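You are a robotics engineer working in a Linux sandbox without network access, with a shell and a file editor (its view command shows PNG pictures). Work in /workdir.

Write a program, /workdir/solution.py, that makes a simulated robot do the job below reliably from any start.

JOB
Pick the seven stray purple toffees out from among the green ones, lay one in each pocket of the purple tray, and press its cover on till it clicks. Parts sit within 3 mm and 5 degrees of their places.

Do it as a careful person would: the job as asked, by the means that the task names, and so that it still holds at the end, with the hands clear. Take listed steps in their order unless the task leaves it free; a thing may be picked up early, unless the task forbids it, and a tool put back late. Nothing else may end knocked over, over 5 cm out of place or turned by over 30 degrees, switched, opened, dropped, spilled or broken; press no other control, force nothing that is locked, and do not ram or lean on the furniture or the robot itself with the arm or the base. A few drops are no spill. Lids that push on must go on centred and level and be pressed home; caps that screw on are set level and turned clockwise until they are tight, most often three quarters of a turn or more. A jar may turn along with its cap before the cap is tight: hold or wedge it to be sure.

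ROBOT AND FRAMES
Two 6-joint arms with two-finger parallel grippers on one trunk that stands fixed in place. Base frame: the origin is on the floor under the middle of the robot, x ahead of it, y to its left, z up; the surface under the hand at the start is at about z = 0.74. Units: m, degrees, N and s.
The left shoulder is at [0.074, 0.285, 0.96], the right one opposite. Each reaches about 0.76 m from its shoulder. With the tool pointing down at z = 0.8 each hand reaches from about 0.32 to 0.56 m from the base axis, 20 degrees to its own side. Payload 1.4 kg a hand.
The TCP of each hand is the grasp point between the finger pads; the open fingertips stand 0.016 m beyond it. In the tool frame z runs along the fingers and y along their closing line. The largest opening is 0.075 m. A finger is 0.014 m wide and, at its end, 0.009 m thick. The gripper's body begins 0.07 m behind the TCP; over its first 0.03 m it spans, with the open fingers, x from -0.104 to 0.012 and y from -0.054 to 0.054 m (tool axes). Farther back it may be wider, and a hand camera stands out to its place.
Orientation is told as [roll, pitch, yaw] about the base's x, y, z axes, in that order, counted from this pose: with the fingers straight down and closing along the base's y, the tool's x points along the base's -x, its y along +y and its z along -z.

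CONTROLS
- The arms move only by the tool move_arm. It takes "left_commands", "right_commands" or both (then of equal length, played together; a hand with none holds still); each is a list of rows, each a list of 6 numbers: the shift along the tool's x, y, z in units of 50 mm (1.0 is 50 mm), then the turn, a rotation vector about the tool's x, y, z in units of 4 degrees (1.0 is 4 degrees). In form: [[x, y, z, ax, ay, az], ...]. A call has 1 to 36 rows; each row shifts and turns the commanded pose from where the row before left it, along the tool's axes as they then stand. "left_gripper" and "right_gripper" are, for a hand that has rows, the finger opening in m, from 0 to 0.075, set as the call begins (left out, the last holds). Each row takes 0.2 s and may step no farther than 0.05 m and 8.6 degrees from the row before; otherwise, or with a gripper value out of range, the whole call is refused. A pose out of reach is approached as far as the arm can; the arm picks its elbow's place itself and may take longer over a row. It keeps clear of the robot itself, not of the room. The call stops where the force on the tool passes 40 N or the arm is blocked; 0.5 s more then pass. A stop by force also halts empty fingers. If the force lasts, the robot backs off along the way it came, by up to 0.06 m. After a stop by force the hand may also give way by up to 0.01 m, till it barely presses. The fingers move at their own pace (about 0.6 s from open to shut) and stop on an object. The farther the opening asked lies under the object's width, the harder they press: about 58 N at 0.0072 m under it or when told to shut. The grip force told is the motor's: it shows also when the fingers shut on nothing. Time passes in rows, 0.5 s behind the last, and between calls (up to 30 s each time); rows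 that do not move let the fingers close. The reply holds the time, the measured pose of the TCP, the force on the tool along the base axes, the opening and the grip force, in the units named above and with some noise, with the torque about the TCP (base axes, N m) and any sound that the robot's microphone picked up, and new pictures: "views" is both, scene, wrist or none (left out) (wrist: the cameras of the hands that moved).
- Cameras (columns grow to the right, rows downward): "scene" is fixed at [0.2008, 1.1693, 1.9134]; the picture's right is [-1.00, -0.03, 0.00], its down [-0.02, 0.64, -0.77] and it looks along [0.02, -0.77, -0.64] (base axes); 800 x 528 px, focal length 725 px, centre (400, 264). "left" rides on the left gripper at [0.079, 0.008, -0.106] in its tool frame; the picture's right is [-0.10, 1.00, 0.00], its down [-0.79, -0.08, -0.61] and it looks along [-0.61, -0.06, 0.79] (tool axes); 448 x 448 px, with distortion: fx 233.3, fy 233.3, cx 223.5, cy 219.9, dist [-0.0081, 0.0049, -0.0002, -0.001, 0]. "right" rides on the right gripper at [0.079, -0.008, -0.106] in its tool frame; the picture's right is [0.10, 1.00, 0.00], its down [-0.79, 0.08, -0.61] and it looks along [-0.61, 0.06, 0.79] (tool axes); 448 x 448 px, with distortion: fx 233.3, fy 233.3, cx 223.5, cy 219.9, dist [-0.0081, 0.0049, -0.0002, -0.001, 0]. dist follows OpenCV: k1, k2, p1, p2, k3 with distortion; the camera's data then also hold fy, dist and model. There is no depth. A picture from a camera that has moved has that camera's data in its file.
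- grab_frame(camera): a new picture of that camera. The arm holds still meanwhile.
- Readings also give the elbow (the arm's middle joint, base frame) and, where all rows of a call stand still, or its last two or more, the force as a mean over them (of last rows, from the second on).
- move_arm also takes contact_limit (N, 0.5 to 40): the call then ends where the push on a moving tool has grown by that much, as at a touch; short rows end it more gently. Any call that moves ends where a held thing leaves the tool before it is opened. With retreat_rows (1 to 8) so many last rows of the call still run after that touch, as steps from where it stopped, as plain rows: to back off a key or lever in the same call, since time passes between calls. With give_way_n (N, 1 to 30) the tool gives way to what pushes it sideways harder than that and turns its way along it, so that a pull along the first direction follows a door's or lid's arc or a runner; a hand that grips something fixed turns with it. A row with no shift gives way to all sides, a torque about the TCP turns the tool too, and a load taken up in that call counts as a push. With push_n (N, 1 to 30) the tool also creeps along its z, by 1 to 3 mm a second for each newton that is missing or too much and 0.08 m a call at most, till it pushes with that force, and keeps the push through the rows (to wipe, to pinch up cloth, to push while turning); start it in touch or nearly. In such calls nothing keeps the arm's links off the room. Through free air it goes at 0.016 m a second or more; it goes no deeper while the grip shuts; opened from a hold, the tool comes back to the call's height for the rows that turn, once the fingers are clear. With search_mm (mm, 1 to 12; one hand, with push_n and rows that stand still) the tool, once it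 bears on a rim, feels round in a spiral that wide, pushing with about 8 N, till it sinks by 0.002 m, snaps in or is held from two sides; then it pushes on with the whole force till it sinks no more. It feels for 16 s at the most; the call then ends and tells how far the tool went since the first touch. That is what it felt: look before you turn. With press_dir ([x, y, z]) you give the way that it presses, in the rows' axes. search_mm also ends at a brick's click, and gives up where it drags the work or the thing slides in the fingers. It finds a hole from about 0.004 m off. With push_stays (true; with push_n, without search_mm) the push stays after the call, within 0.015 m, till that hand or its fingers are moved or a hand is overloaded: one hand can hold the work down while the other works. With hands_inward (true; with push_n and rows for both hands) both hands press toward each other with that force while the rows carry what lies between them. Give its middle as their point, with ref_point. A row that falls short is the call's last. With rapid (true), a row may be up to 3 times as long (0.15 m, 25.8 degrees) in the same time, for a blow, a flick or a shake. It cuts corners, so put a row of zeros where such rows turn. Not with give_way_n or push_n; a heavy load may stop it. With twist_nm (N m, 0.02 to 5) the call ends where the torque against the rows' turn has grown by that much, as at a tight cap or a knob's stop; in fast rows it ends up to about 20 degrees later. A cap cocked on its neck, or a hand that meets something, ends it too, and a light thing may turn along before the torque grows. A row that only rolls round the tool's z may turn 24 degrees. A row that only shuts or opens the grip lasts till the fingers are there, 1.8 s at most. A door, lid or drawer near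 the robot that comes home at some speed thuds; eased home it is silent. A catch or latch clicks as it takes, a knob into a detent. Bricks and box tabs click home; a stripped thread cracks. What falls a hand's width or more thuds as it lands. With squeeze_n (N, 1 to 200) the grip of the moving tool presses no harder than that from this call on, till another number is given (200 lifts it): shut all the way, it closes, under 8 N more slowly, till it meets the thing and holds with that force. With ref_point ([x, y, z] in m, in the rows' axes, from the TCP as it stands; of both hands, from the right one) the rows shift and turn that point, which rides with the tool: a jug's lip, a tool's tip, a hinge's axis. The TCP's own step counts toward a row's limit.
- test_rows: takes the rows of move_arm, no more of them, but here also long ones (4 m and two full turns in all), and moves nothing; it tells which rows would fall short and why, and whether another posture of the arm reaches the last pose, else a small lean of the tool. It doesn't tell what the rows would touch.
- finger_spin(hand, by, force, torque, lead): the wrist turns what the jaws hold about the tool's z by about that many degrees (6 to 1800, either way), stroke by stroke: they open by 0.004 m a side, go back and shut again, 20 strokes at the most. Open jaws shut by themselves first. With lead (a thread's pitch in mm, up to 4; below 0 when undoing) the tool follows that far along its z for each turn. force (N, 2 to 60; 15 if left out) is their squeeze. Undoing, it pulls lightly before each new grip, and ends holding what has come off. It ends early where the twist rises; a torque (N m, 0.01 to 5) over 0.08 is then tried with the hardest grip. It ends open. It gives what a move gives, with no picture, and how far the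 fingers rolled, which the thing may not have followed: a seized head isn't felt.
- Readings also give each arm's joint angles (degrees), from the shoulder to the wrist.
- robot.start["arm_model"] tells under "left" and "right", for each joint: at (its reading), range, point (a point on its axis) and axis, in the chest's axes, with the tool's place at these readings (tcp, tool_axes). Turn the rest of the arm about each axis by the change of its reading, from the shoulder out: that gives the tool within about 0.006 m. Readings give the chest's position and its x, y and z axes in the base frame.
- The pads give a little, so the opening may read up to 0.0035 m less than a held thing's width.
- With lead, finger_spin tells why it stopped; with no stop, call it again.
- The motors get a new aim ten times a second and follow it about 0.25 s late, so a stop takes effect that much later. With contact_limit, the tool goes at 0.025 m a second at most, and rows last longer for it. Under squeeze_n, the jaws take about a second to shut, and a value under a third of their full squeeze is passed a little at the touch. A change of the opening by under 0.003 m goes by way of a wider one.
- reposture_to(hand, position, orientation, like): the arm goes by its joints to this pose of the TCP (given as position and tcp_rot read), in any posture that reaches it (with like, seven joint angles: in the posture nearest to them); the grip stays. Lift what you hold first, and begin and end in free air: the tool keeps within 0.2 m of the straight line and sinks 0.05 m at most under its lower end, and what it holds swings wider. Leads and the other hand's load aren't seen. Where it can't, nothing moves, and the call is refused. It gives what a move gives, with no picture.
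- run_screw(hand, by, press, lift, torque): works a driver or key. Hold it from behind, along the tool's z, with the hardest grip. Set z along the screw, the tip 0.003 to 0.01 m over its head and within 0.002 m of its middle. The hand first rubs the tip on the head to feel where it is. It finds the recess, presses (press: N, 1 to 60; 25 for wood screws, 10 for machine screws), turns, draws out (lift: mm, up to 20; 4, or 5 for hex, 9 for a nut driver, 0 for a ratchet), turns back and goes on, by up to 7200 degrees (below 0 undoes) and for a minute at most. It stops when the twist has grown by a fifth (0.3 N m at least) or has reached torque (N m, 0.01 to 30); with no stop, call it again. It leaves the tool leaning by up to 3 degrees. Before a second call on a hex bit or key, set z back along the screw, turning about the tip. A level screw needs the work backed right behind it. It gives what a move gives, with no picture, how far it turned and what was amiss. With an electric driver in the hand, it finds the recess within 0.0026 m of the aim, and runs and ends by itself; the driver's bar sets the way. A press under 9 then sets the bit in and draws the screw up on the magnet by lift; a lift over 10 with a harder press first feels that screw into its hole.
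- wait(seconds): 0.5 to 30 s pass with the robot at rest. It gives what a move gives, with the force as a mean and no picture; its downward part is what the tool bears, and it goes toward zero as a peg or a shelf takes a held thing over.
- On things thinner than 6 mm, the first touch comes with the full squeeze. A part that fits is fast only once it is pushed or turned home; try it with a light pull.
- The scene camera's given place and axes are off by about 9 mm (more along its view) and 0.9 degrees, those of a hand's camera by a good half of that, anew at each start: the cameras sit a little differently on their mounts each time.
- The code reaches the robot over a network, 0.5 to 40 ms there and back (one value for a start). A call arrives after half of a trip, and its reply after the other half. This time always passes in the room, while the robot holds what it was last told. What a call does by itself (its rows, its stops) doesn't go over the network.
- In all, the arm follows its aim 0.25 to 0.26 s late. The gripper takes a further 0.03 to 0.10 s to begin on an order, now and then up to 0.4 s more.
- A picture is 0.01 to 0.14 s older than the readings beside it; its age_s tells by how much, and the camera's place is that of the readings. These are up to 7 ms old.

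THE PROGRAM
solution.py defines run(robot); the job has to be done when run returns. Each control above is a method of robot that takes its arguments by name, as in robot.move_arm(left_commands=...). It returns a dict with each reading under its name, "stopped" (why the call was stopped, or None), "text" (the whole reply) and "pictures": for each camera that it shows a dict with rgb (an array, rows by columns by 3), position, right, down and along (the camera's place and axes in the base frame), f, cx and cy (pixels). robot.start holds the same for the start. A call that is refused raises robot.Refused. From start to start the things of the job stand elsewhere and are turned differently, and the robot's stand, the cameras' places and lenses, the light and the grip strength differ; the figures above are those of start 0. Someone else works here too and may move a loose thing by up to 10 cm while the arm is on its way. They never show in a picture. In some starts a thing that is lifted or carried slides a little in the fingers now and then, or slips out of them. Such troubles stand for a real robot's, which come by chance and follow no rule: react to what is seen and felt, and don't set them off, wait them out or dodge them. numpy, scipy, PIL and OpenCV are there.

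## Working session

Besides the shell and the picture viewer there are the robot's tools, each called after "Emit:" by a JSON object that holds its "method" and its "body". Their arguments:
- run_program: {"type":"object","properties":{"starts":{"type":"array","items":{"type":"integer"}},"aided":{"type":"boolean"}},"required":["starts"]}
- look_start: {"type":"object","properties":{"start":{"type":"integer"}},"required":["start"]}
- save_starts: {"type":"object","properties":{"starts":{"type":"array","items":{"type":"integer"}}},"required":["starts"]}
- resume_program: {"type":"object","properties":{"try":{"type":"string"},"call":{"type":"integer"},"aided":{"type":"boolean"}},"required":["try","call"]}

Start 0 reads:
time: 0.0
left_position: [0.273, 0.0244, 0.9566]
left_tcp_rot: [-0.2, -0.5, -0.1]
left_force: [0.7, -0.4, 0.3]
left_ft_torque: [-0.03, -0.02, 0.0]
left_width: 0.0752
left_grasp_force: 0.0
left_joint angles: [47.1, 23.0, 0.0, 82.1, 74.5, 90.2, 47.0]
left_elbow: [0.1445, 0.2078, 1.2034]
right_position: [0.3344, -0.3332, 0.9811]
right_tcp_rot: [0.3, -0.1, 0.4]
right_force: [0.0, 0.8, -0.1]
right_ft_torque: [0.0, -0.02, -0.02]
right_width: 0.0752
right_grasp_force: 0.0
right_joint angles: [-6.0, 10.4, 0.0, 93.0, 76.6, 89.7, -6.4]
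right_elbow: [0.1273, -0.3054, 1.2208]
chest position: [0.0001, 0.0, 0.9599]
chest axes: [[1.0, 0.0, 0.0], [0.0, 1.0, 0.0], [0.0, 0.0, 1.0]]
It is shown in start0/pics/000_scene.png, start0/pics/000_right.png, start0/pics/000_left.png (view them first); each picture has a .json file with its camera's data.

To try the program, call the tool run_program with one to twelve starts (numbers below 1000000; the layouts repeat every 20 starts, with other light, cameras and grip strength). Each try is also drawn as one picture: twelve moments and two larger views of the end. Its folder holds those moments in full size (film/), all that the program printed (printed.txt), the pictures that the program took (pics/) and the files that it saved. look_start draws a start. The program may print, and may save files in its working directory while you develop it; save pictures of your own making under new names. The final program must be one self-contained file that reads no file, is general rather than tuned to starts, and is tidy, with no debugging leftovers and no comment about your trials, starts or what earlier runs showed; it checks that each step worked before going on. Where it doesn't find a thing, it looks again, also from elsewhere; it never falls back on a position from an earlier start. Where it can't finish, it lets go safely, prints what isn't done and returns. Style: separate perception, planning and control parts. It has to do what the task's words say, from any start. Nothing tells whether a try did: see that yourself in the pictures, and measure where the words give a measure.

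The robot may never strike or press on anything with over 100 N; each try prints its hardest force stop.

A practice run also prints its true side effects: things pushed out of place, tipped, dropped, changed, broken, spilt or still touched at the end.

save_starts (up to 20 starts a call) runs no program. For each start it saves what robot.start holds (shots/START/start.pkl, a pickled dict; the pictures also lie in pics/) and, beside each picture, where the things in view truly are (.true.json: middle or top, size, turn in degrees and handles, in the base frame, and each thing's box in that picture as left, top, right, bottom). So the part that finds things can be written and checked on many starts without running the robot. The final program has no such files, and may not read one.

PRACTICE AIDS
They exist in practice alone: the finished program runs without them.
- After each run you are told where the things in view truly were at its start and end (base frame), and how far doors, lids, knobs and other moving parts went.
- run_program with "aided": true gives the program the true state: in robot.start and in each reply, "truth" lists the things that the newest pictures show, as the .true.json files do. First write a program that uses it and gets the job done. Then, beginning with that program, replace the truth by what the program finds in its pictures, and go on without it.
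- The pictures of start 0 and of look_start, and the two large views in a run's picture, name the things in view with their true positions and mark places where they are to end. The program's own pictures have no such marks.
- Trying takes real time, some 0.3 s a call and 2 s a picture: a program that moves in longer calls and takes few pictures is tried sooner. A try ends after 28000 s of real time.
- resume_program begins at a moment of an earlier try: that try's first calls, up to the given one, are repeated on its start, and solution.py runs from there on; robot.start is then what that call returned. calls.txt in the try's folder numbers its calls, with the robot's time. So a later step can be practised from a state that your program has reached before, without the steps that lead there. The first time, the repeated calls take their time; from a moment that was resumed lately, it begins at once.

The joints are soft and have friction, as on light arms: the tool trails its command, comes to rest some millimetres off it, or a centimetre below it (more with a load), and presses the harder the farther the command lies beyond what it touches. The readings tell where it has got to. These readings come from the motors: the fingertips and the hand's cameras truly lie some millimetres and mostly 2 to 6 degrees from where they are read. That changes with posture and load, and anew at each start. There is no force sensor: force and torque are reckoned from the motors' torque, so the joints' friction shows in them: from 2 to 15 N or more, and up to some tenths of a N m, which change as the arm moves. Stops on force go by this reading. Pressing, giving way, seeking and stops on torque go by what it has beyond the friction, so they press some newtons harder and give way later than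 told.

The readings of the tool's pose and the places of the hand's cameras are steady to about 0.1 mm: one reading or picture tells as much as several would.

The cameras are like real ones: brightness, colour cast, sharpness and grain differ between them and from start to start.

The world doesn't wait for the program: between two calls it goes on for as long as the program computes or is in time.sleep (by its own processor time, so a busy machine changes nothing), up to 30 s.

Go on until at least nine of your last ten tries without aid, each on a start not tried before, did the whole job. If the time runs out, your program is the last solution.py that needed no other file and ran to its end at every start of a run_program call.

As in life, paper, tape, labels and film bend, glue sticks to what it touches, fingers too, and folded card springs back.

```bash
cd /workdir; ls -laR . | head -50; cat start0/pics/*.json; nproc; free -g; python3 -c "import cv2, numpy, scipy, sys; print(cv2.__version__, numpy.__version__, scipy.__version__, sys.version)"
```

```text
.:
total 16
drwxr-xr-x  4 agent agent 4096 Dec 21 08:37 .
drwxr-xr-x 22 root  root  4096 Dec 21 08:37 ..
drwxr-xr-x  2 agent agent 4096 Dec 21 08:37 pics
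drwxr-xr-x  3 agent agent 4096 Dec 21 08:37 start0

./pics:
total 8
drwxr-xr-x 2 agent agent 4096 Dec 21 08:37 .
drwxr-xr-x 4 agent agent 4096 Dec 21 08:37 ..

./start0:
total 12
drwxr-xr-x 3 agent agent 4096 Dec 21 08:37 .
drwxr-xr-x 4 agent agent 4096 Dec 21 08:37 ..
drwxr-xr-x 2 agent agent 4096 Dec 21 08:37 pics

./start0/pics:
total 1108
drwxr-xr-x 2 agent agent   4096 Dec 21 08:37 .
drwxr-xr-x 3 agent agent   4096 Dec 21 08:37 ..
-rw-r--r-- 1 agent agent    278 Jan  1  1970 000_left.json
-rw-r--r-- 1 agent agent 292219 Jan  1  1970 000_left.png
-rw-r--r-- 1 agent agent    278 Jan  1  1970 000_right.json
-rw-r--r-- 1 agent agent 235273 Jan  1  1970 000_right.png
-rw-r--r-- 1 agent agent    199 Jan  1  1970 000_scene.json
-rw-r--r-- 1 agent agent 579195 Jan  1  1970 000_scene.png
{"position": [0.1918, 0.033, 1.0625], "right": [0.0996, 0.9951, -0.0016], "down": [0.7817, -0.0772, 0.6189], "along": [0.6156, -0.0628, -0.7855], "f": 233.3, "cx": 223.5, "cy": 219.9, "fy": 233.3, "dist": [-0.0081, 0.0049, -0.0002, -0.001, 0], "model": "radial", "age_s": 0.051}{"position": [0.2545, -0.3418, 1.0862], "right": [-0.1045, 0.9945, 0.0049], "down": [0.7852, 0.0795, 0.6142], "along": [0.6104, 0.0681, -0.7891], "f": 233.3, "cx": 223.5, "cy": 219.9, "fy": 233.3, "dist": [-0.0081, 0.0049, -0.0002, -0.001, 0], "model": "radial", "age_s": 0.023}{"position": [0.2008, 1.1693, 1.9134], "right": [-0.9996, -0.0282, 0.0], "down": [-0.0179, 0.6367, -0.7709], "along": [0.0217, -0.7706, -0.6369], "f": 725.3, "cx": 400.0, "cy": 264.0, "age_s": 0.086}2
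               total        used        free      shared  buff/cache   available
Mem:               3           0           3           0           0           3
Swap:              0           0           0
4.12.0 2.3.5 1.16.1 3.13.15 (main, Aug  5 2026, 12:25:43) [GCC 15.3.0]
```

View /workdir/start0/pics/000_scene.png

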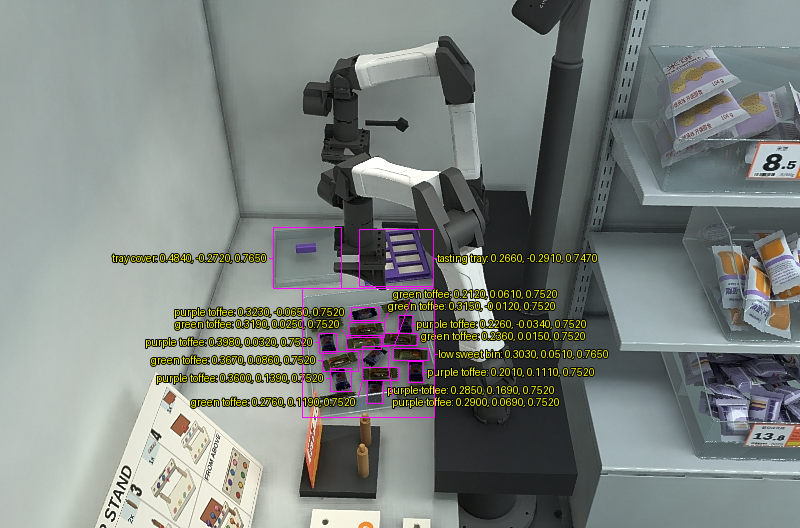

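View /workdir/start0/pics/000_right.png

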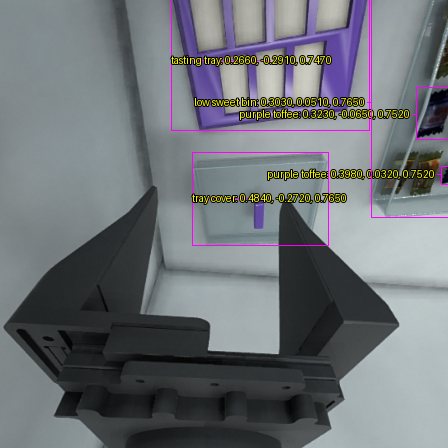

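View /workdir/start0/pics/000_left.png

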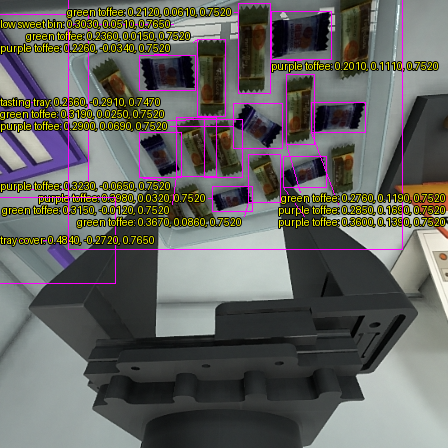

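Emit:
{"method": "save_starts", "body": {"starts": [0,1,2,3,4,5,6,7,8,9,10,11,12,13,14,15,16,17,18,19]}}

```text
shots/0: start.pkl, pics/000_scene.true.json, pics/000_right.true.json, pics/000_left.true.json
shots/1: start.pkl, pics/000_scene.true.json, pics/000_right.true.json, pics/000_left.true.json
shots/2: start.pkl, pics/000_scene.true.json, pics/000_right.true.json, pics/000_left.true.json
shots/3: start.pkl, pics/000_scene.true.json, pics/000_right.true.json, pics/000_left.true.json
shots/4: start.pkl, pics/000_scene.true.json, pics/000_right.true.json, pics/000_left.true.json
shots/5: start.pkl, pics/000_scene.true.json, pics/000_right.true.json, pics/000_left.true.json
shots/6: start.pkl, pics/000_scene.true.json, pics/000_right.true.json, pics/000_left.true.json
shots/7: start.pkl, pics/000_scene.true.json, pics/000_right.true.json, pics/000_left.true.json
shots/8: start.pkl, pics/000_scene.true.json, pics/000_right.true.json, pics/000_left.true.json
shots/9: start.pkl, pics/000_scene.true.json, pics/000_right.true.json, pics/000_left.true.json
shots/10: start.pkl, pics/000_scene.true.json, pics/000_right.true.json, pics/000_left.true.json
shots/11: start.pkl, pics/000_scene.true.json, pics/000_right.true.json, pics/000_left.true.json
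shots/12: start.pkl, pics/000_scene.true.json, pics/000_right.true.json, pics/000_left.true.json
shots/13: start.pkl, pics/000_scene.true.json, pics/000_right.true.json, pics/000_left.true.json
shots/14: start.pkl, pics/000_scene.true.json, pics/000_right.true.json, pics/000_left.true.json
shots/15: start.pkl, pics/000_scene.true.json, pics/000_right.true.json, pics/000_left.true.json
shots/16: start.pkl, pics/000_scene.true.json, pics/000_right.true.json, pics/000_left.true.json
shots/17: start.pkl, pics/000_scene.true.json, pics/000_right.true.json, pics/000_left.true.json
shots/18: start.pkl, pics/000_scene.true.json, pics/000_right.true.json, pics/000_left.true.json
shots/19: start.pkl, pics/000_scene.true.json, pics/000_right.true.json, pics/000_left.true.json
```

```bash
cd /workdir; ls -R shots/0; python3 -c "
import json,pickle
print(json.dumps(json.load(open('shots/0/pics/000_scene.true.json')),indent=None))
d=pickle.load(open('shots/0/start.pkl','rb'))
for k,v in d.items():
    if k=='pictures':
        for c,p in v.items(): print(c,{a:(b if a!='rgb' else b.shape) for a,b in p.items()})
    else: print(k,v)
"
```

```text
shots/0:
pics
start.pkl

shots/0/pics:
000_left.json
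000_left.png
000_left.true.json
000_right.json
000_right.png
000_right.true.json
000_scene.json
000_scene.png
000_scene.true.json
{"time_s": 0.0, "things": [{"name": "tasting tray", "centre": [0.266, -0.291, 0.747], "size": [0.202, 0.17, 0.014], "yaw": -78.0, "tilt": 0, "foot_top_z": [0.74, 0.754], "box": [359, 229, 433, 286]}, {"name": "purple toffee", "centre": [0.201, 0.111, 0.752], "size": [0.031, 0.06, 0.016], "yaw": -176.0, "tilt": 0, "foot_top_z": [0.744, 0.76], "box": [408, 361, 423, 382]}, {"name": "purple toffee", "centre": [0.226, -0.034, 0.752], "size": [0.031, 0.06, 0.016], "yaw": 180.0, "tilt": 0, "foot_top_z": [0.744, 0.76], "box": [398, 315, 412, 333]}, {"name": "purple toffee", "centre": [0.285, 0.169, 0.752], "size": [0.031, 0.06, 0.016], "yaw": 1.0, "tilt": 0, "foot_top_z": [0.744, 0.76], "box": [367, 380, 383, 403]}, {"name": "purple toffee", "centre": [0.29, 0.069, 0.752], "size": [0.031, 0.06, 0.016], "yaw": 146.0, "tilt": 0, "foot_top_z": [0.744, 0.76], "box": [362, 346, 388, 367]}, {"name": "purple toffee", "centre": [0.323, -0.065, 0.752], "size": [0.031, 0.06, 0.016], "yaw": -71.0, "tilt": 0, "foot_top_z": [0.744, 0.76], "box": [351, 307, 378, 320]}, {"name": "purple toffee", "centre": [0.36, 0.139, 0.752], "size": [0.031, 0.06, 0.016], "yaw": 21.0, "tilt": 0, "foot_top_z": [0.744, 0.76], "box": [330, 368, 351, 391]}, {"name": "purple toffee", "centre": [0.398, 0.032, 0.752], "size": [0.031, 0.06, 0.016], "yaw": -165.0, "tilt": 0, "foot_top_z": [0.744, 0.76], "box": [319, 333, 336, 353]}, {"name": "tray cover", "centre": [0.484, -0.272, 0.765], "size": [0.196, 0.164, 0.05], "yaw": -82.0, "tilt": 0, "foot_top_z": [0.74, 0.79], "box": [273, 227, 341, 288]}, {"name": "green toffee", "centre": [0.236, 0.015, 0.752], "size": [0.03, 0.077, 0.016], "yaw":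 -94.0, "tilt": 0, "foot_top_z": [0.744, 0.76], "box": [383, 333, 417, 345]}, {"name": "green toffee", "centre": [0.319, 0.025, 0.752], "size": [0.03, 0.077, 0.016], "yaw": 105.0, "tilt": 0, "foot_top_z": [0.744, 0.76], "box": [346, 335, 381, 349]}, {"name": "green toffee", "centre": [0.315, -0.012, 0.752], "size": [0.03, 0.077, 0.016], "yaw": -75.0, "tilt": 0, "foot_top_z": [0.744, 0.76], "box": [349, 322, 384, 337]}, {"name": "low sweet bin", "centre": [0.303, 0.051, 0.765], "size": [0.32, 0.27, 0.05], "yaw": -78.0, "tilt": 0, "foot_top_z": [0.74, 0.79], "box": [302, 288, 434, 417]}, {"name": "green toffee", "centre": [0.212, 0.061, 0.752], "size": [0.03, 0.077, 0.016], "yaw": 89.0, "tilt": 0, "foot_top_z": [0.744, 0.76], "box": [393, 348, 428, 360]}, {"name": "green toffee", "centre": [0.276, 0.119, 0.752], "size": [0.03, 0.077, 0.016], "yaw": -84.0, "tilt": 0, "foot_top_z": [0.744, 0.76], "box": [362, 367, 398, 380]}, {"name": "green toffee", "centre": [0.367, 0.086, 0.752], "size": [0.03, 0.077, 0.016], "yaw": -65.0, "tilt": 0, "foot_top_z": [0.744, 0.76], "box": [322, 351, 358, 371]}]}
stopped None
text time: 0.0
left_position: [0.273, 0.0244, 0.9566]
left_tcp_rot: [-0.2, -0.5, -0.1]
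left_force: [0.7, -0.4, 0.3]
left_ft_torque: [-0.03, -0.02, 0.0]
left_width: 0.0752
left_grasp_force: 0.0
left_joint angles: [47.1, 23.0, 0.0, 82.1, 74.5, 90.2, 47.0]
left_elbow: [0.1445, 0.2078, 1.2034]
right_position: [0.3344, -0.3332, 0.9811]
right_tcp_rot: [0.3, -0.1, 0.4]
right_force: [0.0, 0.8, -0.1]
right_ft_torque: [0.0, -0.02, -0.02]
right_width: 0.0752
right_grasp_force: 0.0
right_joint angles: [-6.0, 10.4, 0.0, 93.0, 76.6, 89.7, -6.4]
right_elbow: [0.1273, -0.3054, 1.2208]
chest position: [0.0001, 0.0, 0.9599]
chest axes: [[1.0, 0.0, 0.0], [0.0, 1.0, 0.0], [0.0, 0.0, 1.0]]
time 0.0
left_position [0.273, 0.0244, 0.9566]
left_tcp_rot [-0.2, -0.5, -0.1]
left_force [0.7, -0.4, 0.3]
left_ft_torque [-0.03, -0.02, 0.0]
left_width 0.0752
left_grasp_force 0.0
left_joint angles [47.1, 23.0, 0.0, 82.1, 74.5, 90.2, 47.0]
left_elbow [0.1445, 0.2078, 1.2034]
right_position [0.3344, -0.3332, 0.9811]
right_tcp_rot [0.3, -0.1, 0.4]
right_force [0.0, 0.8, -0.1]
right_ft_torque [0.0, -0.02, -0.02]
right_width 0.0752
right_grasp_force 0.0
right_joint angles [-6.0, 10.4, 0.0, 93.0, 76.6, 89.7, -6.4]
right_elbow [0.1273, -0.3054, 1.2208]
chest position [0.0001, 0.0, 0.9599]
chest axes [[1.0, 0.0, 0.0], [0.0, 1.0, 0.0], [0.0, 0.0, 1.0]]
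scene {'position': array([0.2008, 1.1693, 1.9134]), 'right': array([-0.9996, -0.0282,  0.    ]), 'down': array([-0.0179,  0.6367, -0.7709]), 'along': array([ 0.0217, -0.7706, -0.6369]), 'f': 725.3, 'cx': 400.0, 'cy': 264.0, 'age_s': 0.086, 'rgb': (528, 800, 3)}
right {'position': array([ 0.2545, -0.3418,  1.0862]), 'right': array([-0.1045,  0.9945,  0.0049]), 'down': array([0.7852, 0.0795, 0.6142]), 'along': array([ 0.6104,  0.0681, -0.7891]), 'f': 233.3, 'cx': 223.5, 'cy': 219.9, 'fy': 233.3, 'dist': array([-0.0081,  0.0049, -0.0002, -0.001 ,  0.    ]), 'model': 'radial', 'age_s': 0.023, 'rgb': (448, 448, 3)}
left {'position': array([0.1918, 0.033 , 1.0625]), 'right': array([ 0.0996,  0.9951, -0.0016]), 'down': array([ 0.7817, -0.0772,  0.6189]), 'along': array([ 0.6156, -0.0628, -0.7855]), 'f': 233.3, 'cx': 223.5, 'cy': 219.9, 'fy': 233.3, 'dist': array([-0.0081,  0.0049, -0.0002, -0.001 ,  0.    ]), 'model': 'radial', 'age_s': 0.051, 'rgb': (448, 448, 3)}
arm_model {'left': {'at': [47.12, 22.96, 0.0, 82.12, 74.49, 90.24, 46.97], 'range': [[-148.0, 173.0], [-88.0, 118.0], [0.0, 0.0], [2.0, 175.0], [-88.0, 88.0], [2.0, 178.0], [-118.0, 118.0]], 'point': [[0.06, 0.3, -0.0409], [0.0736, 0.2853, 0.0], [0.0736, 0.2853, 0.0], [0.1437, 0.2098, 0.2431], [0.3153, 0.0251, 0.2373], [0.3425, -0.0043, 0.1636], [0.3159, 0.0246, 0.128]], 'axis': [[0.0, 0.0, -1.0], [0.7328, 0.6804, 0.0], [0.0, 0.0, 0.0], [0.7328, 0.6804, 0.0], [0.7328, 0.6804, 0.0], [0.6804, -0.7328, 0.0075], [-0.0081, 0.0027, 1.0]], 'slides': [False, False, False, False, False, False, False], 'tcp': [0.273, 0.0243, -0.0034], 'tool_axes': [[-1.0, 0.0026, -0.0081], [0.0026, 1.0, -0.0026], [0.0081, -0.0027, -1.0]]}, 'right': {'at': [-6.04, 10.4, 0.0, 92.96, 76.59, 89.69, -6.41], 'range': [[-148.0, 173.0], [-88.0, 118.0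], [0.0, 0.0], [2.0, 175.0], [-88.0, 88.0], [2.0, 178.0], [-118.0, 118.0]], 'point': [[0.06, -0.3, -0.0409], [0.0799, -0.3021, 0.0], [0.0799, -0.3021, 0.0], [0.1273, -0.3071, 0.2597], [0.3781, -0.3336, 0.2614], [0.4175, -0.3378, 0.1875], [0.3782, -0.3335, 0.1521]], 'axis': [[0.0, 0.0, 1.0], [0.1052, 0.9944, 0.0], [0.0, 0.0, 0.0], [0.1052, 0.9944, 0.0], [0.1052, 0.9944, 0.0], [-0.9944, 0.1052, -0.0009], [0.0015, 0.0053, -1.0]], 'slides': [False, False, False, False, False, False, False], 'tcp': [0.3344, -0.3331, 0.0211], 'tool_axes': [[-1.0, -0.0064, -0.0015], [-0.0064, 1.0, 0.0053], [0.0015, 0.0053, -1.0]]}}
```

```bash
cd /workdir; mkdir -p tmp; python3 -c "
import json,pickle,cv2,numpy as np
for s in range(20):
    d=pickle.load(open(f'shots/{s}/start.pkl','rb'))
    T={}
    for c in ['scene','left','right']:
        for t in json.load(open(f'shots/{s}/pics/000_{c}.true.json'))['things']:
            T[(t['name'],tuple(t['centre']))]=t
    print(s,'L',d['left_position'],d['left_tcp_rot'],'R',d['right_position'],d['right_tcp_rot'],'chest',d['chest position'],'cam',d['scene']['position'],d['scene']['along'],d['scene']['f'])
    for t in T.values():
        if 'toffee' not in t['name']: print('    ',t['name'],t['centre'],t['size'],t['yaw'])
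    print('    ',sum(t['name']=='purple toffee' for t in T.values()),sum(t['name']=='green toffee' for t in T.values()),set((t['name'],tuple(t['size']),t['centre'][2],t['tilt']) for t in T.values() if 'toffee' in t['name']))
ims=[cv2.imread(f'shots/{s}/pics/000_scene.png') for s in range(20)]
for k in range(5):
    cv2.imwrite(f'tmp/sc{k}.png',np.vstack([np.hstack(ims[4*k:4*k+2]),np.hstack(ims[4*k+2:4*k+4])]))
"
```

```text
Traceback (most recent call last):
  File "<string>", line 9, in <module>
    print(s,'L',d['left_position'],d['left_tcp_rot'],'R',d['right_position'],d['right_tcp_rot'],'chest',d['chest position'],'cam',d['scene']['position'],d['scene']['along'],d['scene']['f'])
                                                                                                                                  ~^^^^^^^^^
KeyError: 'scene'
```

View /workdir/tmp/sc0.png

```text
The path /workdir/tmp/sc0.png does not exist. Please provide a valid path.
```

```bash
cd /workdir; mkdir -p tmp; python3 -c "
import json,pickle,cv2,numpy as np
for s in range(20):
    d=pickle.load(open(f'shots/{s}/start.pkl','rb'))
    T={}
    for c in ['scene','left','right']:
        for t in json.load(open(f'shots/{s}/pics/000_{c}.true.json'))['things']:
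            T[(t['name'],tuple(t['centre']))]=t
    p=d['pictures']['scene']
    print(s,'L',d['left_position'],'R',d['right_position'],'chest',d['chest position'],'cam',p['position'],p['along'],p['f'])
    for t in T.values():
        if 'toffee' not in t['name']: print('    ',t['name'],t['centre'],t['size'],t['yaw'])
    print('    ',sum(t['name']=='purple toffee' for t in T.values()),sum(t['name']=='green toffee' for t in T.values()),set((t['name'][0],tuple(t['size']),t['centre'][2],t['tilt']) for t in T.values() if 'toffee' in t['name']))
ims=[cv2.imread(f'shots/{s}/pics/000_scene.png') for s in range(20)]
for k in range(5):
    cv2.imwrite(f'tmp/sc{k}.png',np.vstack([np.hstack(ims[4*k:4*k+2]),np.hstack(ims[4*k+2:4*k+4])]))
"
```

```text
0 L [0.273, 0.0244, 0.9566] R [0.3344, -0.3332, 0.9811] chest [0.0001, 0.0, 0.9599] cam [0.2008 1.1693 1.9134] [ 0.0217 -0.7706 -0.6369] 725.3
     tasting tray [0.266, -0.291, 0.747] [0.202, 0.17, 0.014] -78.0
     tray cover [0.484, -0.272, 0.765] [0.196, 0.164, 0.05] -82.0
     low sweet bin [0.303, 0.051, 0.765] [0.32, 0.27, 0.05] -78.0
     7 6 {('p', (0.031, 0.06, 0.016), 0.752, 0), ('g', (0.03, 0.077, 0.016), 0.752, 0)}
1 L [0.2976, 0.4045, 0.9547] R [0.324, -0.3028, 1.0188] chest [0.0001, 0.0, 0.96] cam [0.4011 0.5624 1.6785] [-0.1645 -0.6082 -0.7765] 725.3
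     tasting tray [0.253, -0.243, 0.747] [0.202, 0.17, 0.014] -88.0
     tray cover [0.461, -0.261, 0.765] [0.196, 0.164, 0.05] -79.0
     stand post [0.293, 0.375, 0.795] [0.02, 0.02, 0.1] -90.0
     lollipop sign [0.385, 0.34, 0.807] [0.14, 0.003, 0.123] -90.0
     stand post [0.293, 0.305, 0.795] [0.02, 0.02, 0.1] -90.0
     parts holder [0.338, 0.34, 0.75] [0.15, 0.14, 0.02] -90.0
     stand base [0.318, 0.565, 0.753] [0.22, 0.12, 0.026] -90.0
     stand shelf [0.193, 0.565, 0.749] [0.204, 0.048, 0.018] -90.0
     7 1 {('p', (0.031, 0.06, 0.016), 0.752, 0), ('g', (0.03, 0.077, 0.016), 0.752, 0)}
2 L [0.3026, 0.3894, 0.9533] R [0.321, -0.2353, 0.9958] chest [0.0001, 0.0, 0.9602] cam [0.1309 0.76   1.4624] [ 0.0792 -0.8075 -0.5845] 710.5
     tasting tray [0.268, -0.294, 0.747] [0.202, 0.17, 0.014] -89.0
     tray cover [0.507, -0.297, 0.765] [0.196, 0.164, 0.05] 129.0
     stand post [0.293, 0.375, 0.795] [0.02, 0.02, 0.1] -90.0
     lollipop sign [0.385, 0.34, 0.807] [0.14, 0.003, 0.123] -90.0
     stand post [0.293, 0.305, 0.795] [0.02, 0.02, 0.1] -90.0
     parts holder [0.338, 0.34, 0.75] [0.15, 0.14, 0.02] -90.0
     stand base [0.318, 0.565, 0.753] [0.22, 0.12, 0.026] -90.0
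     stand shelf [0.193, 0.565, 0.749] [0.204, 0.048, 0.018] -90.0
     7 1 {('p', (0.031, 0.06, 0.016), 0.752, 0), ('g', (0.03, 0.077, 0.016), 0.752, 0)}
3 L [0.2682, -0.0487, 0.9568] R [0.3114, -0.3836, 0.9982] chest [-0.0001, -0.0002, 0.96] cam [0.5004 0.5463 1.4332] [-0.1864 -0.7233 -0.6649] 725.3
     tasting tray [0.241, -0.348, 0.747] [0.202, 0.17, 0.014] -88.0
     tray cover [0.511, -0.36, 0.765] [0.196, 0.164, 0.05] 128.0
     low sweet bin [0.344, -0.024, 0.765] [0.32, 0.27, 0.05] -87.0
     7 6 {('p', (0.031, 0.06, 0.016), 0.752, 0), ('g', (0.03, 0.077, 0.016), 0.752, 0)}
4 L [0.2723, 0.0046, 0.9568] R [0.3053, -0.25, 0.9557] chest [0.0, 0.0001, 0.96] cam [0.391  0.6817 1.3583] [-0.0851 -0.8027 -0.5903] 725.3
     tasting tray [0.242, -0.272, 0.747] [0.202, 0.17, 0.014] -97.0
     tray cover [0.501, -0.298, 0.765] [0.196, 0.164, 0.05] -143.0
     low sweet bin [0.324, 0.054, 0.765] [0.32, 0.27, 0.05] -90.0
     7 6 {('p', (0.031, 0.06, 0.016), 0.752, 0), ('g', (0.03, 0.077, 0.016), 0.752, 0)}
5 L [0.2729, 0.0267, 0.9564] R [0.3226, -0.2279, 0.9558] chest [0.0002, -0.0002, 0.9599] cam [0.2994 1.272  1.8416] [-0.0127 -0.8127 -0.5826] 725.3
     tasting tray [0.242, -0.296, 0.747] [0.202, 0.17, 0.014] -79.0
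     tray cover [0.538, -0.272, 0.765] [0.196, 0.164, 0.05] -20.0
     low sweet bin [0.324, 0.069, 0.765] [0.32, 0.27, 0.05] -86.0
     7 6 {('p', (0.031, 0.06, 0.016), 0.752, 0), ('g', (0.03, 0.077, 0.016), 0.752, 0)}
6 L [0.3016, 0.3932, 0.9534] R [0.3184, -0.2342, 1.0207] chest [0.0, -0.0001, 0.9598] cam [0.5331 0.5    1.6852] [-0.231  -0.5655 -0.7918] 693.5
     tasting tray [0.239, -0.283, 0.747] [0.202, 0.17, 0.014] -95.0
     tray cover [0.464, -0.334, 0.765] [0.196, 0.164, 0.05] 172.0
     stand post [0.293, 0.375, 0.795] [0.02, 0.02, 0.1] -90.0
     lollipop sign [0.385, 0.34, 0.807] [0.14, 0.003, 0.123] -90.0
     stand post [0.293, 0.305, 0.795] [0.02, 0.02, 0.1] -90.0
     parts holder [0.338, 0.34, 0.75] [0.15, 0.14, 0.02] -90.0
     stand base [0.318, 0.565, 0.753] [0.22, 0.12, 0.026] -90.0
     stand shelf [0.193, 0.565, 0.749] [0.204, 0.048, 0.018] -90.0
     7 1 {('p', (0.031, 0.06, 0.016), 0.752, 0), ('g', (0.03, 0.077, 0.016), 0.752, 0)}
7 L [0.2688, -0.0441, 0.9576] R [0.3174, -0.4531, 0.9555] chest [0.0002, -0.0, 0.9599] cam [0.4553 0.3627 1.4055] [-0.147  -0.7109 -0.6878] 725.3
     tasting tray [0.335, -0.53, 0.747] [0.202, 0.17, 0.014] -64.0
     tray cover [0.602, -0.401, 0.765] [0.196, 0.164, 0.05] -100.0
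     stand post [0.343, 0.055, 0.795] [0.02, 0.02, 0.1] -90.0
     stand post [0.343, 0.125, 0.795] [0.02, 0.02, 0.1] -90.0
     7 5 {('p', (0.031, 0.06, 0.016), 0.752, 0), ('g', (0.03, 0.077, 0.016), 0.752, 0)}
8 L [0.2734, 0.023, 0.9566] R [0.29, -0.2669, 0.9559] chest [0.0001, 0.0, 0.9603] cam [0.204  1.5782 2.209 ] [ 0.0402 -0.7845 -0.6189] 725.3
     tasting tray [0.25, -0.301, 0.747] [0.202, 0.17, 0.014] -80.0
     tray cover [0.513, -0.289, 0.765] [0.196, 0.164, 0.05] 28.0
     low sweet bin [0.39, 0.025, 0.765] [0.32, 0.27, 0.05] -90.0
     7 6 {('p', (0.031, 0.06, 0.016), 0.752, 0), ('g', (0.03, 0.077, 0.016), 0.752, 0)}
9 L [0.2958, 0.4064, 0.9549] R [0.2877, -0.2703, 0.9555] chest [0.0, 0.0, 0.9599] cam [0.5129 0.0861 1.8645] [-0.1874 -0.222  -0.9569] 681.2
     tasting tray [0.238, -0.232, 0.747] [0.202, 0.17, 0.014] -94.0
     tray cover [0.504, -0.283, 0.765] [0.196, 0.164, 0.05] -58.0
     stand post [0.293, 0.375, 0.795] [0.02, 0.02, 0.1] -90.0
     lollipop sign [0.385, 0.34, 0.807] [0.14, 0.003, 0.123] -90.0
     stand post [0.293, 0.305, 0.795] [0.02, 0.02, 0.1] -90.0
     parts holder [0.338, 0.34, 0.75] [0.15, 0.14, 0.02] -90.0
     stand base [0.318, 0.565, 0.753] [0.22, 0.12, 0.026] -90.0
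     stand shelf [0.193, 0.565, 0.749] [0.204, 0.048, 0.018] -90.0
     7 1 {('p', (0.031, 0.06, 0.016), 0.752, 0), ('g', (0.03, 0.077, 0.016), 0.752, 0)}
10 L [0.2704, 0.0162, 0.9849] R [0.3026, -0.252, 0.9558] chest [0.0002, -0.0, 0.96] cam [0.1569 0.6263 1.4024] [ 0.0902 -0.7721 -0.6291] 725.3
     tasting tray [0.23, -0.278, 0.747] [0.202, 0.17, 0.014] -94.0
     tray cover [0.527, -0.282, 0.765] [0.196, 0.164, 0.05] 6.0
     low sweet bin [0.344, 0.039, 0.765] [0.32, 0.27, 0.05] -84.0
     7 6 {('p', (0.031, 0.06, 0.016), 0.752, 0), ('g', (0.03, 0.077, 0.016), 0.752, 0)}
11 L [0.2705, -0.0316, 0.9569] R [0.2581, -0.3599, 0.9557] chest [0.0, 0.0001, 0.9599] cam [0.4311 0.1977 1.6332] [-0.1205 -0.4983 -0.8586] 725.3
     tasting tray [0.277, -0.496, 0.747] [0.202, 0.17, 0.014] -90.0
     tray cover [0.498, -0.56, 0.765] [0.196, 0.164, 0.05] 108.0
     stand post [0.343, 0.055, 0.795] [0.02, 0.02, 0.1] -90.0
     stand post [0.343, 0.125, 0.795] [0.02, 0.02, 0.1] -90.0
     lollipop sign [0.435, 0.09, 0.807] [0.14, 0.003, 0.123] -90.0
     parts holder [0.388, 0.09, 0.75] [0.15, 0.14, 0.02] -90.0
     7 3 {('p', (0.031, 0.06, 0.016), 0.752, 0), ('g', (0.03, 0.077, 0.016), 0.752, 0)}
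12 L [0.2662, 0.0563, 1.0051] R [0.3199, -0.2313, 0.9559] chest [0.0001, -0.0001, 0.9599] cam [0.5435 0.6504 1.3777] [-0.2503 -0.7805 -0.5728] 707.0
     tasting tray [0.283, -0.283, 0.747] [0.202, 0.17, 0.014] -97.0
     tray cover [0.576, -0.266, 0.765] [0.196, 0.164, 0.05] 177.0
     low sweet bin [0.319, 0.064, 0.765] [0.32, 0.27, 0.05] -92.0
     7 6 {('p', (0.031, 0.06, 0.016), 0.752, 0), ('g', (0.03, 0.077, 0.016), 0.752, 0)}
13 L [0.2727, -0.0056, 0.9569] R [0.3413, -0.3141, 0.9867] chest [0.0001, 0.0, 0.9601] cam [0.2398 0.6055 1.498 ] [-0.0285 -0.7329 -0.6798] 635.4
     tasting tray [0.246, -0.289, 0.747] [0.202, 0.17, 0.014] -77.0
     tray cover [0.506, -0.282, 0.765] [0.196, 0.164, 0.05] -42.0
     low sweet bin [0.282, 0.052, 0.765] [0.32, 0.27, 0.05] -85.0
     7 6 {('p', (0.031, 0.06, 0.016), 0.752, 0), ('g', (0.03, 0.077, 0.016), 0.752, 0)}
14 L [0.2829, -0.0162, 0.9854] R [0.2523, -0.3018, 1.0043] chest [0.0002, 0.0, 0.96] cam [0.4657 0.4924 1.5541] [-0.1463 -0.6361 -0.7576] 698.6
     tasting tray [0.267, -0.292, 0.747] [0.202, 0.17, 0.014] -79.0
     tray cover [0.518, -0.296, 0.765] [0.196, 0.164, 0.05] 40.0
     low sweet bin [0.329, 0.017, 0.765] [0.32, 0.27, 0.05] -90.0
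     7 6 {('p', (0.031, 0.06, 0.016), 0.752, 0), ('g', (0.03, 0.077, 0.016), 0.752, 0)}
15 L [0.2722, 0.0185, 0.9564] R [0.3367, -0.33, 0.9557] chest [-0.0, 0.0, 0.9599] cam [0.5554 0.5968 1.4375] [-0.2561 -0.7406 -0.6212] 652.8
     tasting tray [0.287, -0.291, 0.747] [0.202, 0.17, 0.014] -88.0
     tray cover [0.551, -0.258, 0.765] [0.196, 0.164, 0.05] -154.0
     low sweet bin [0.347, 0.051, 0.765] [0.32, 0.27, 0.05] -86.0
     7 6 {('p', (0.031, 0.06, 0.016), 0.752, 0), ('g', (0.03, 0.077, 0.016), 0.752, 0)}
16 L [0.2722, -0.0156, 0.9567] R [0.2818, -0.2767, 0.9789] chest [-0.0001, -0.0, 0.96] cam [0.514  0.8036 1.6701] [-0.2094 -0.6951 -0.6877] 725.3
     tasting tray [0.24, -0.27, 0.747] [0.202, 0.17, 0.014] -88.0
     tray cover [0.443, -0.309, 0.765] [0.196, 0.164, 0.05] -98.0
     low sweet bin [0.309, 0.025, 0.765] [0.32, 0.27, 0.05] -87.0
     7 6 {('p', (0.031, 0.06, 0.016), 0.752, 0), ('g', (0.03, 0.077, 0.016), 0.752, 0)}
17 L [0.2739, -0.0048, 0.9568] R [0.2963, -0.3247, 0.9557] chest [0.0002, 0.0001, 0.9601] cam [0.4085 0.6106 1.4151] [-0.1451 -0.7377 -0.6594] 725.3
     tasting tray [0.236, -0.256, 0.747] [0.202, 0.17, 0.014] -91.0
     tray cover [0.459, -0.303, 0.765] [0.196, 0.164, 0.05] -114.0
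     low sweet bin [0.297, 0.039, 0.765] [0.32, 0.27, 0.05] -87.0
     7 6 {('p', (0.031, 0.06, 0.016), 0.752, 0), ('g', (0.03, 0.077, 0.016), 0.752, 0)}
18 L [0.2721, 0.0374, 0.9564] R [0.3466, -0.2789, 0.9558] chest [0.0002, 0.0001, 0.9598] cam [0.2376 0.9635 1.4984] [ 0.0207 -0.8274 -0.5612] 725.3
     tasting tray [0.261, -0.305, 0.747] [0.202, 0.17, 0.014] -97.0
     tray cover [0.505, -0.257, 0.765] [0.196, 0.164, 0.05] -12.0
     low sweet bin [0.368, 0.072, 0.765] [0.32, 0.27, 0.05] -93.0
     7 6 {('p', (0.031, 0.06, 0.016), 0.752, 0), ('g', (0.03, 0.077, 0.016), 0.752, 0)}
19 L [0.2993, 0.3981, 0.9537] R [0.3089, -0.2464, 1.0064] chest [0.0, -0.0001, 0.96] cam [0.5646 0.5875 1.6309] [-0.224  -0.6444 -0.7311] 712.4
     tasting tray [0.256, -0.275, 0.747] [0.202, 0.17, 0.014] -104.0
     tray cover [0.5, -0.277, 0.765] [0.196, 0.164, 0.05] 157.0
     stand post [0.293, 0.375, 0.795] [0.02, 0.02, 0.1] -90.0
     lollipop sign [0.385, 0.34, 0.807] [0.14, 0.003, 0.123] -90.0
     stand post [0.293, 0.305, 0.795] [0.02, 0.02, 0.1] -90.0
     parts holder [0.338, 0.34, 0.75] [0.15, 0.14, 0.02] -90.0
     stand base [0.318, 0.565, 0.753] [0.22, 0.12, 0.026] -90.0
     stand shelf [0.193, 0.565, 0.749] [0.204, 0.048, 0.018] -90.0
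     7 1 {('p', (0.031, 0.06, 0.016), 0.752, 0), ('g', (0.03, 0.077, 0.016), 0.752, 0)}
```

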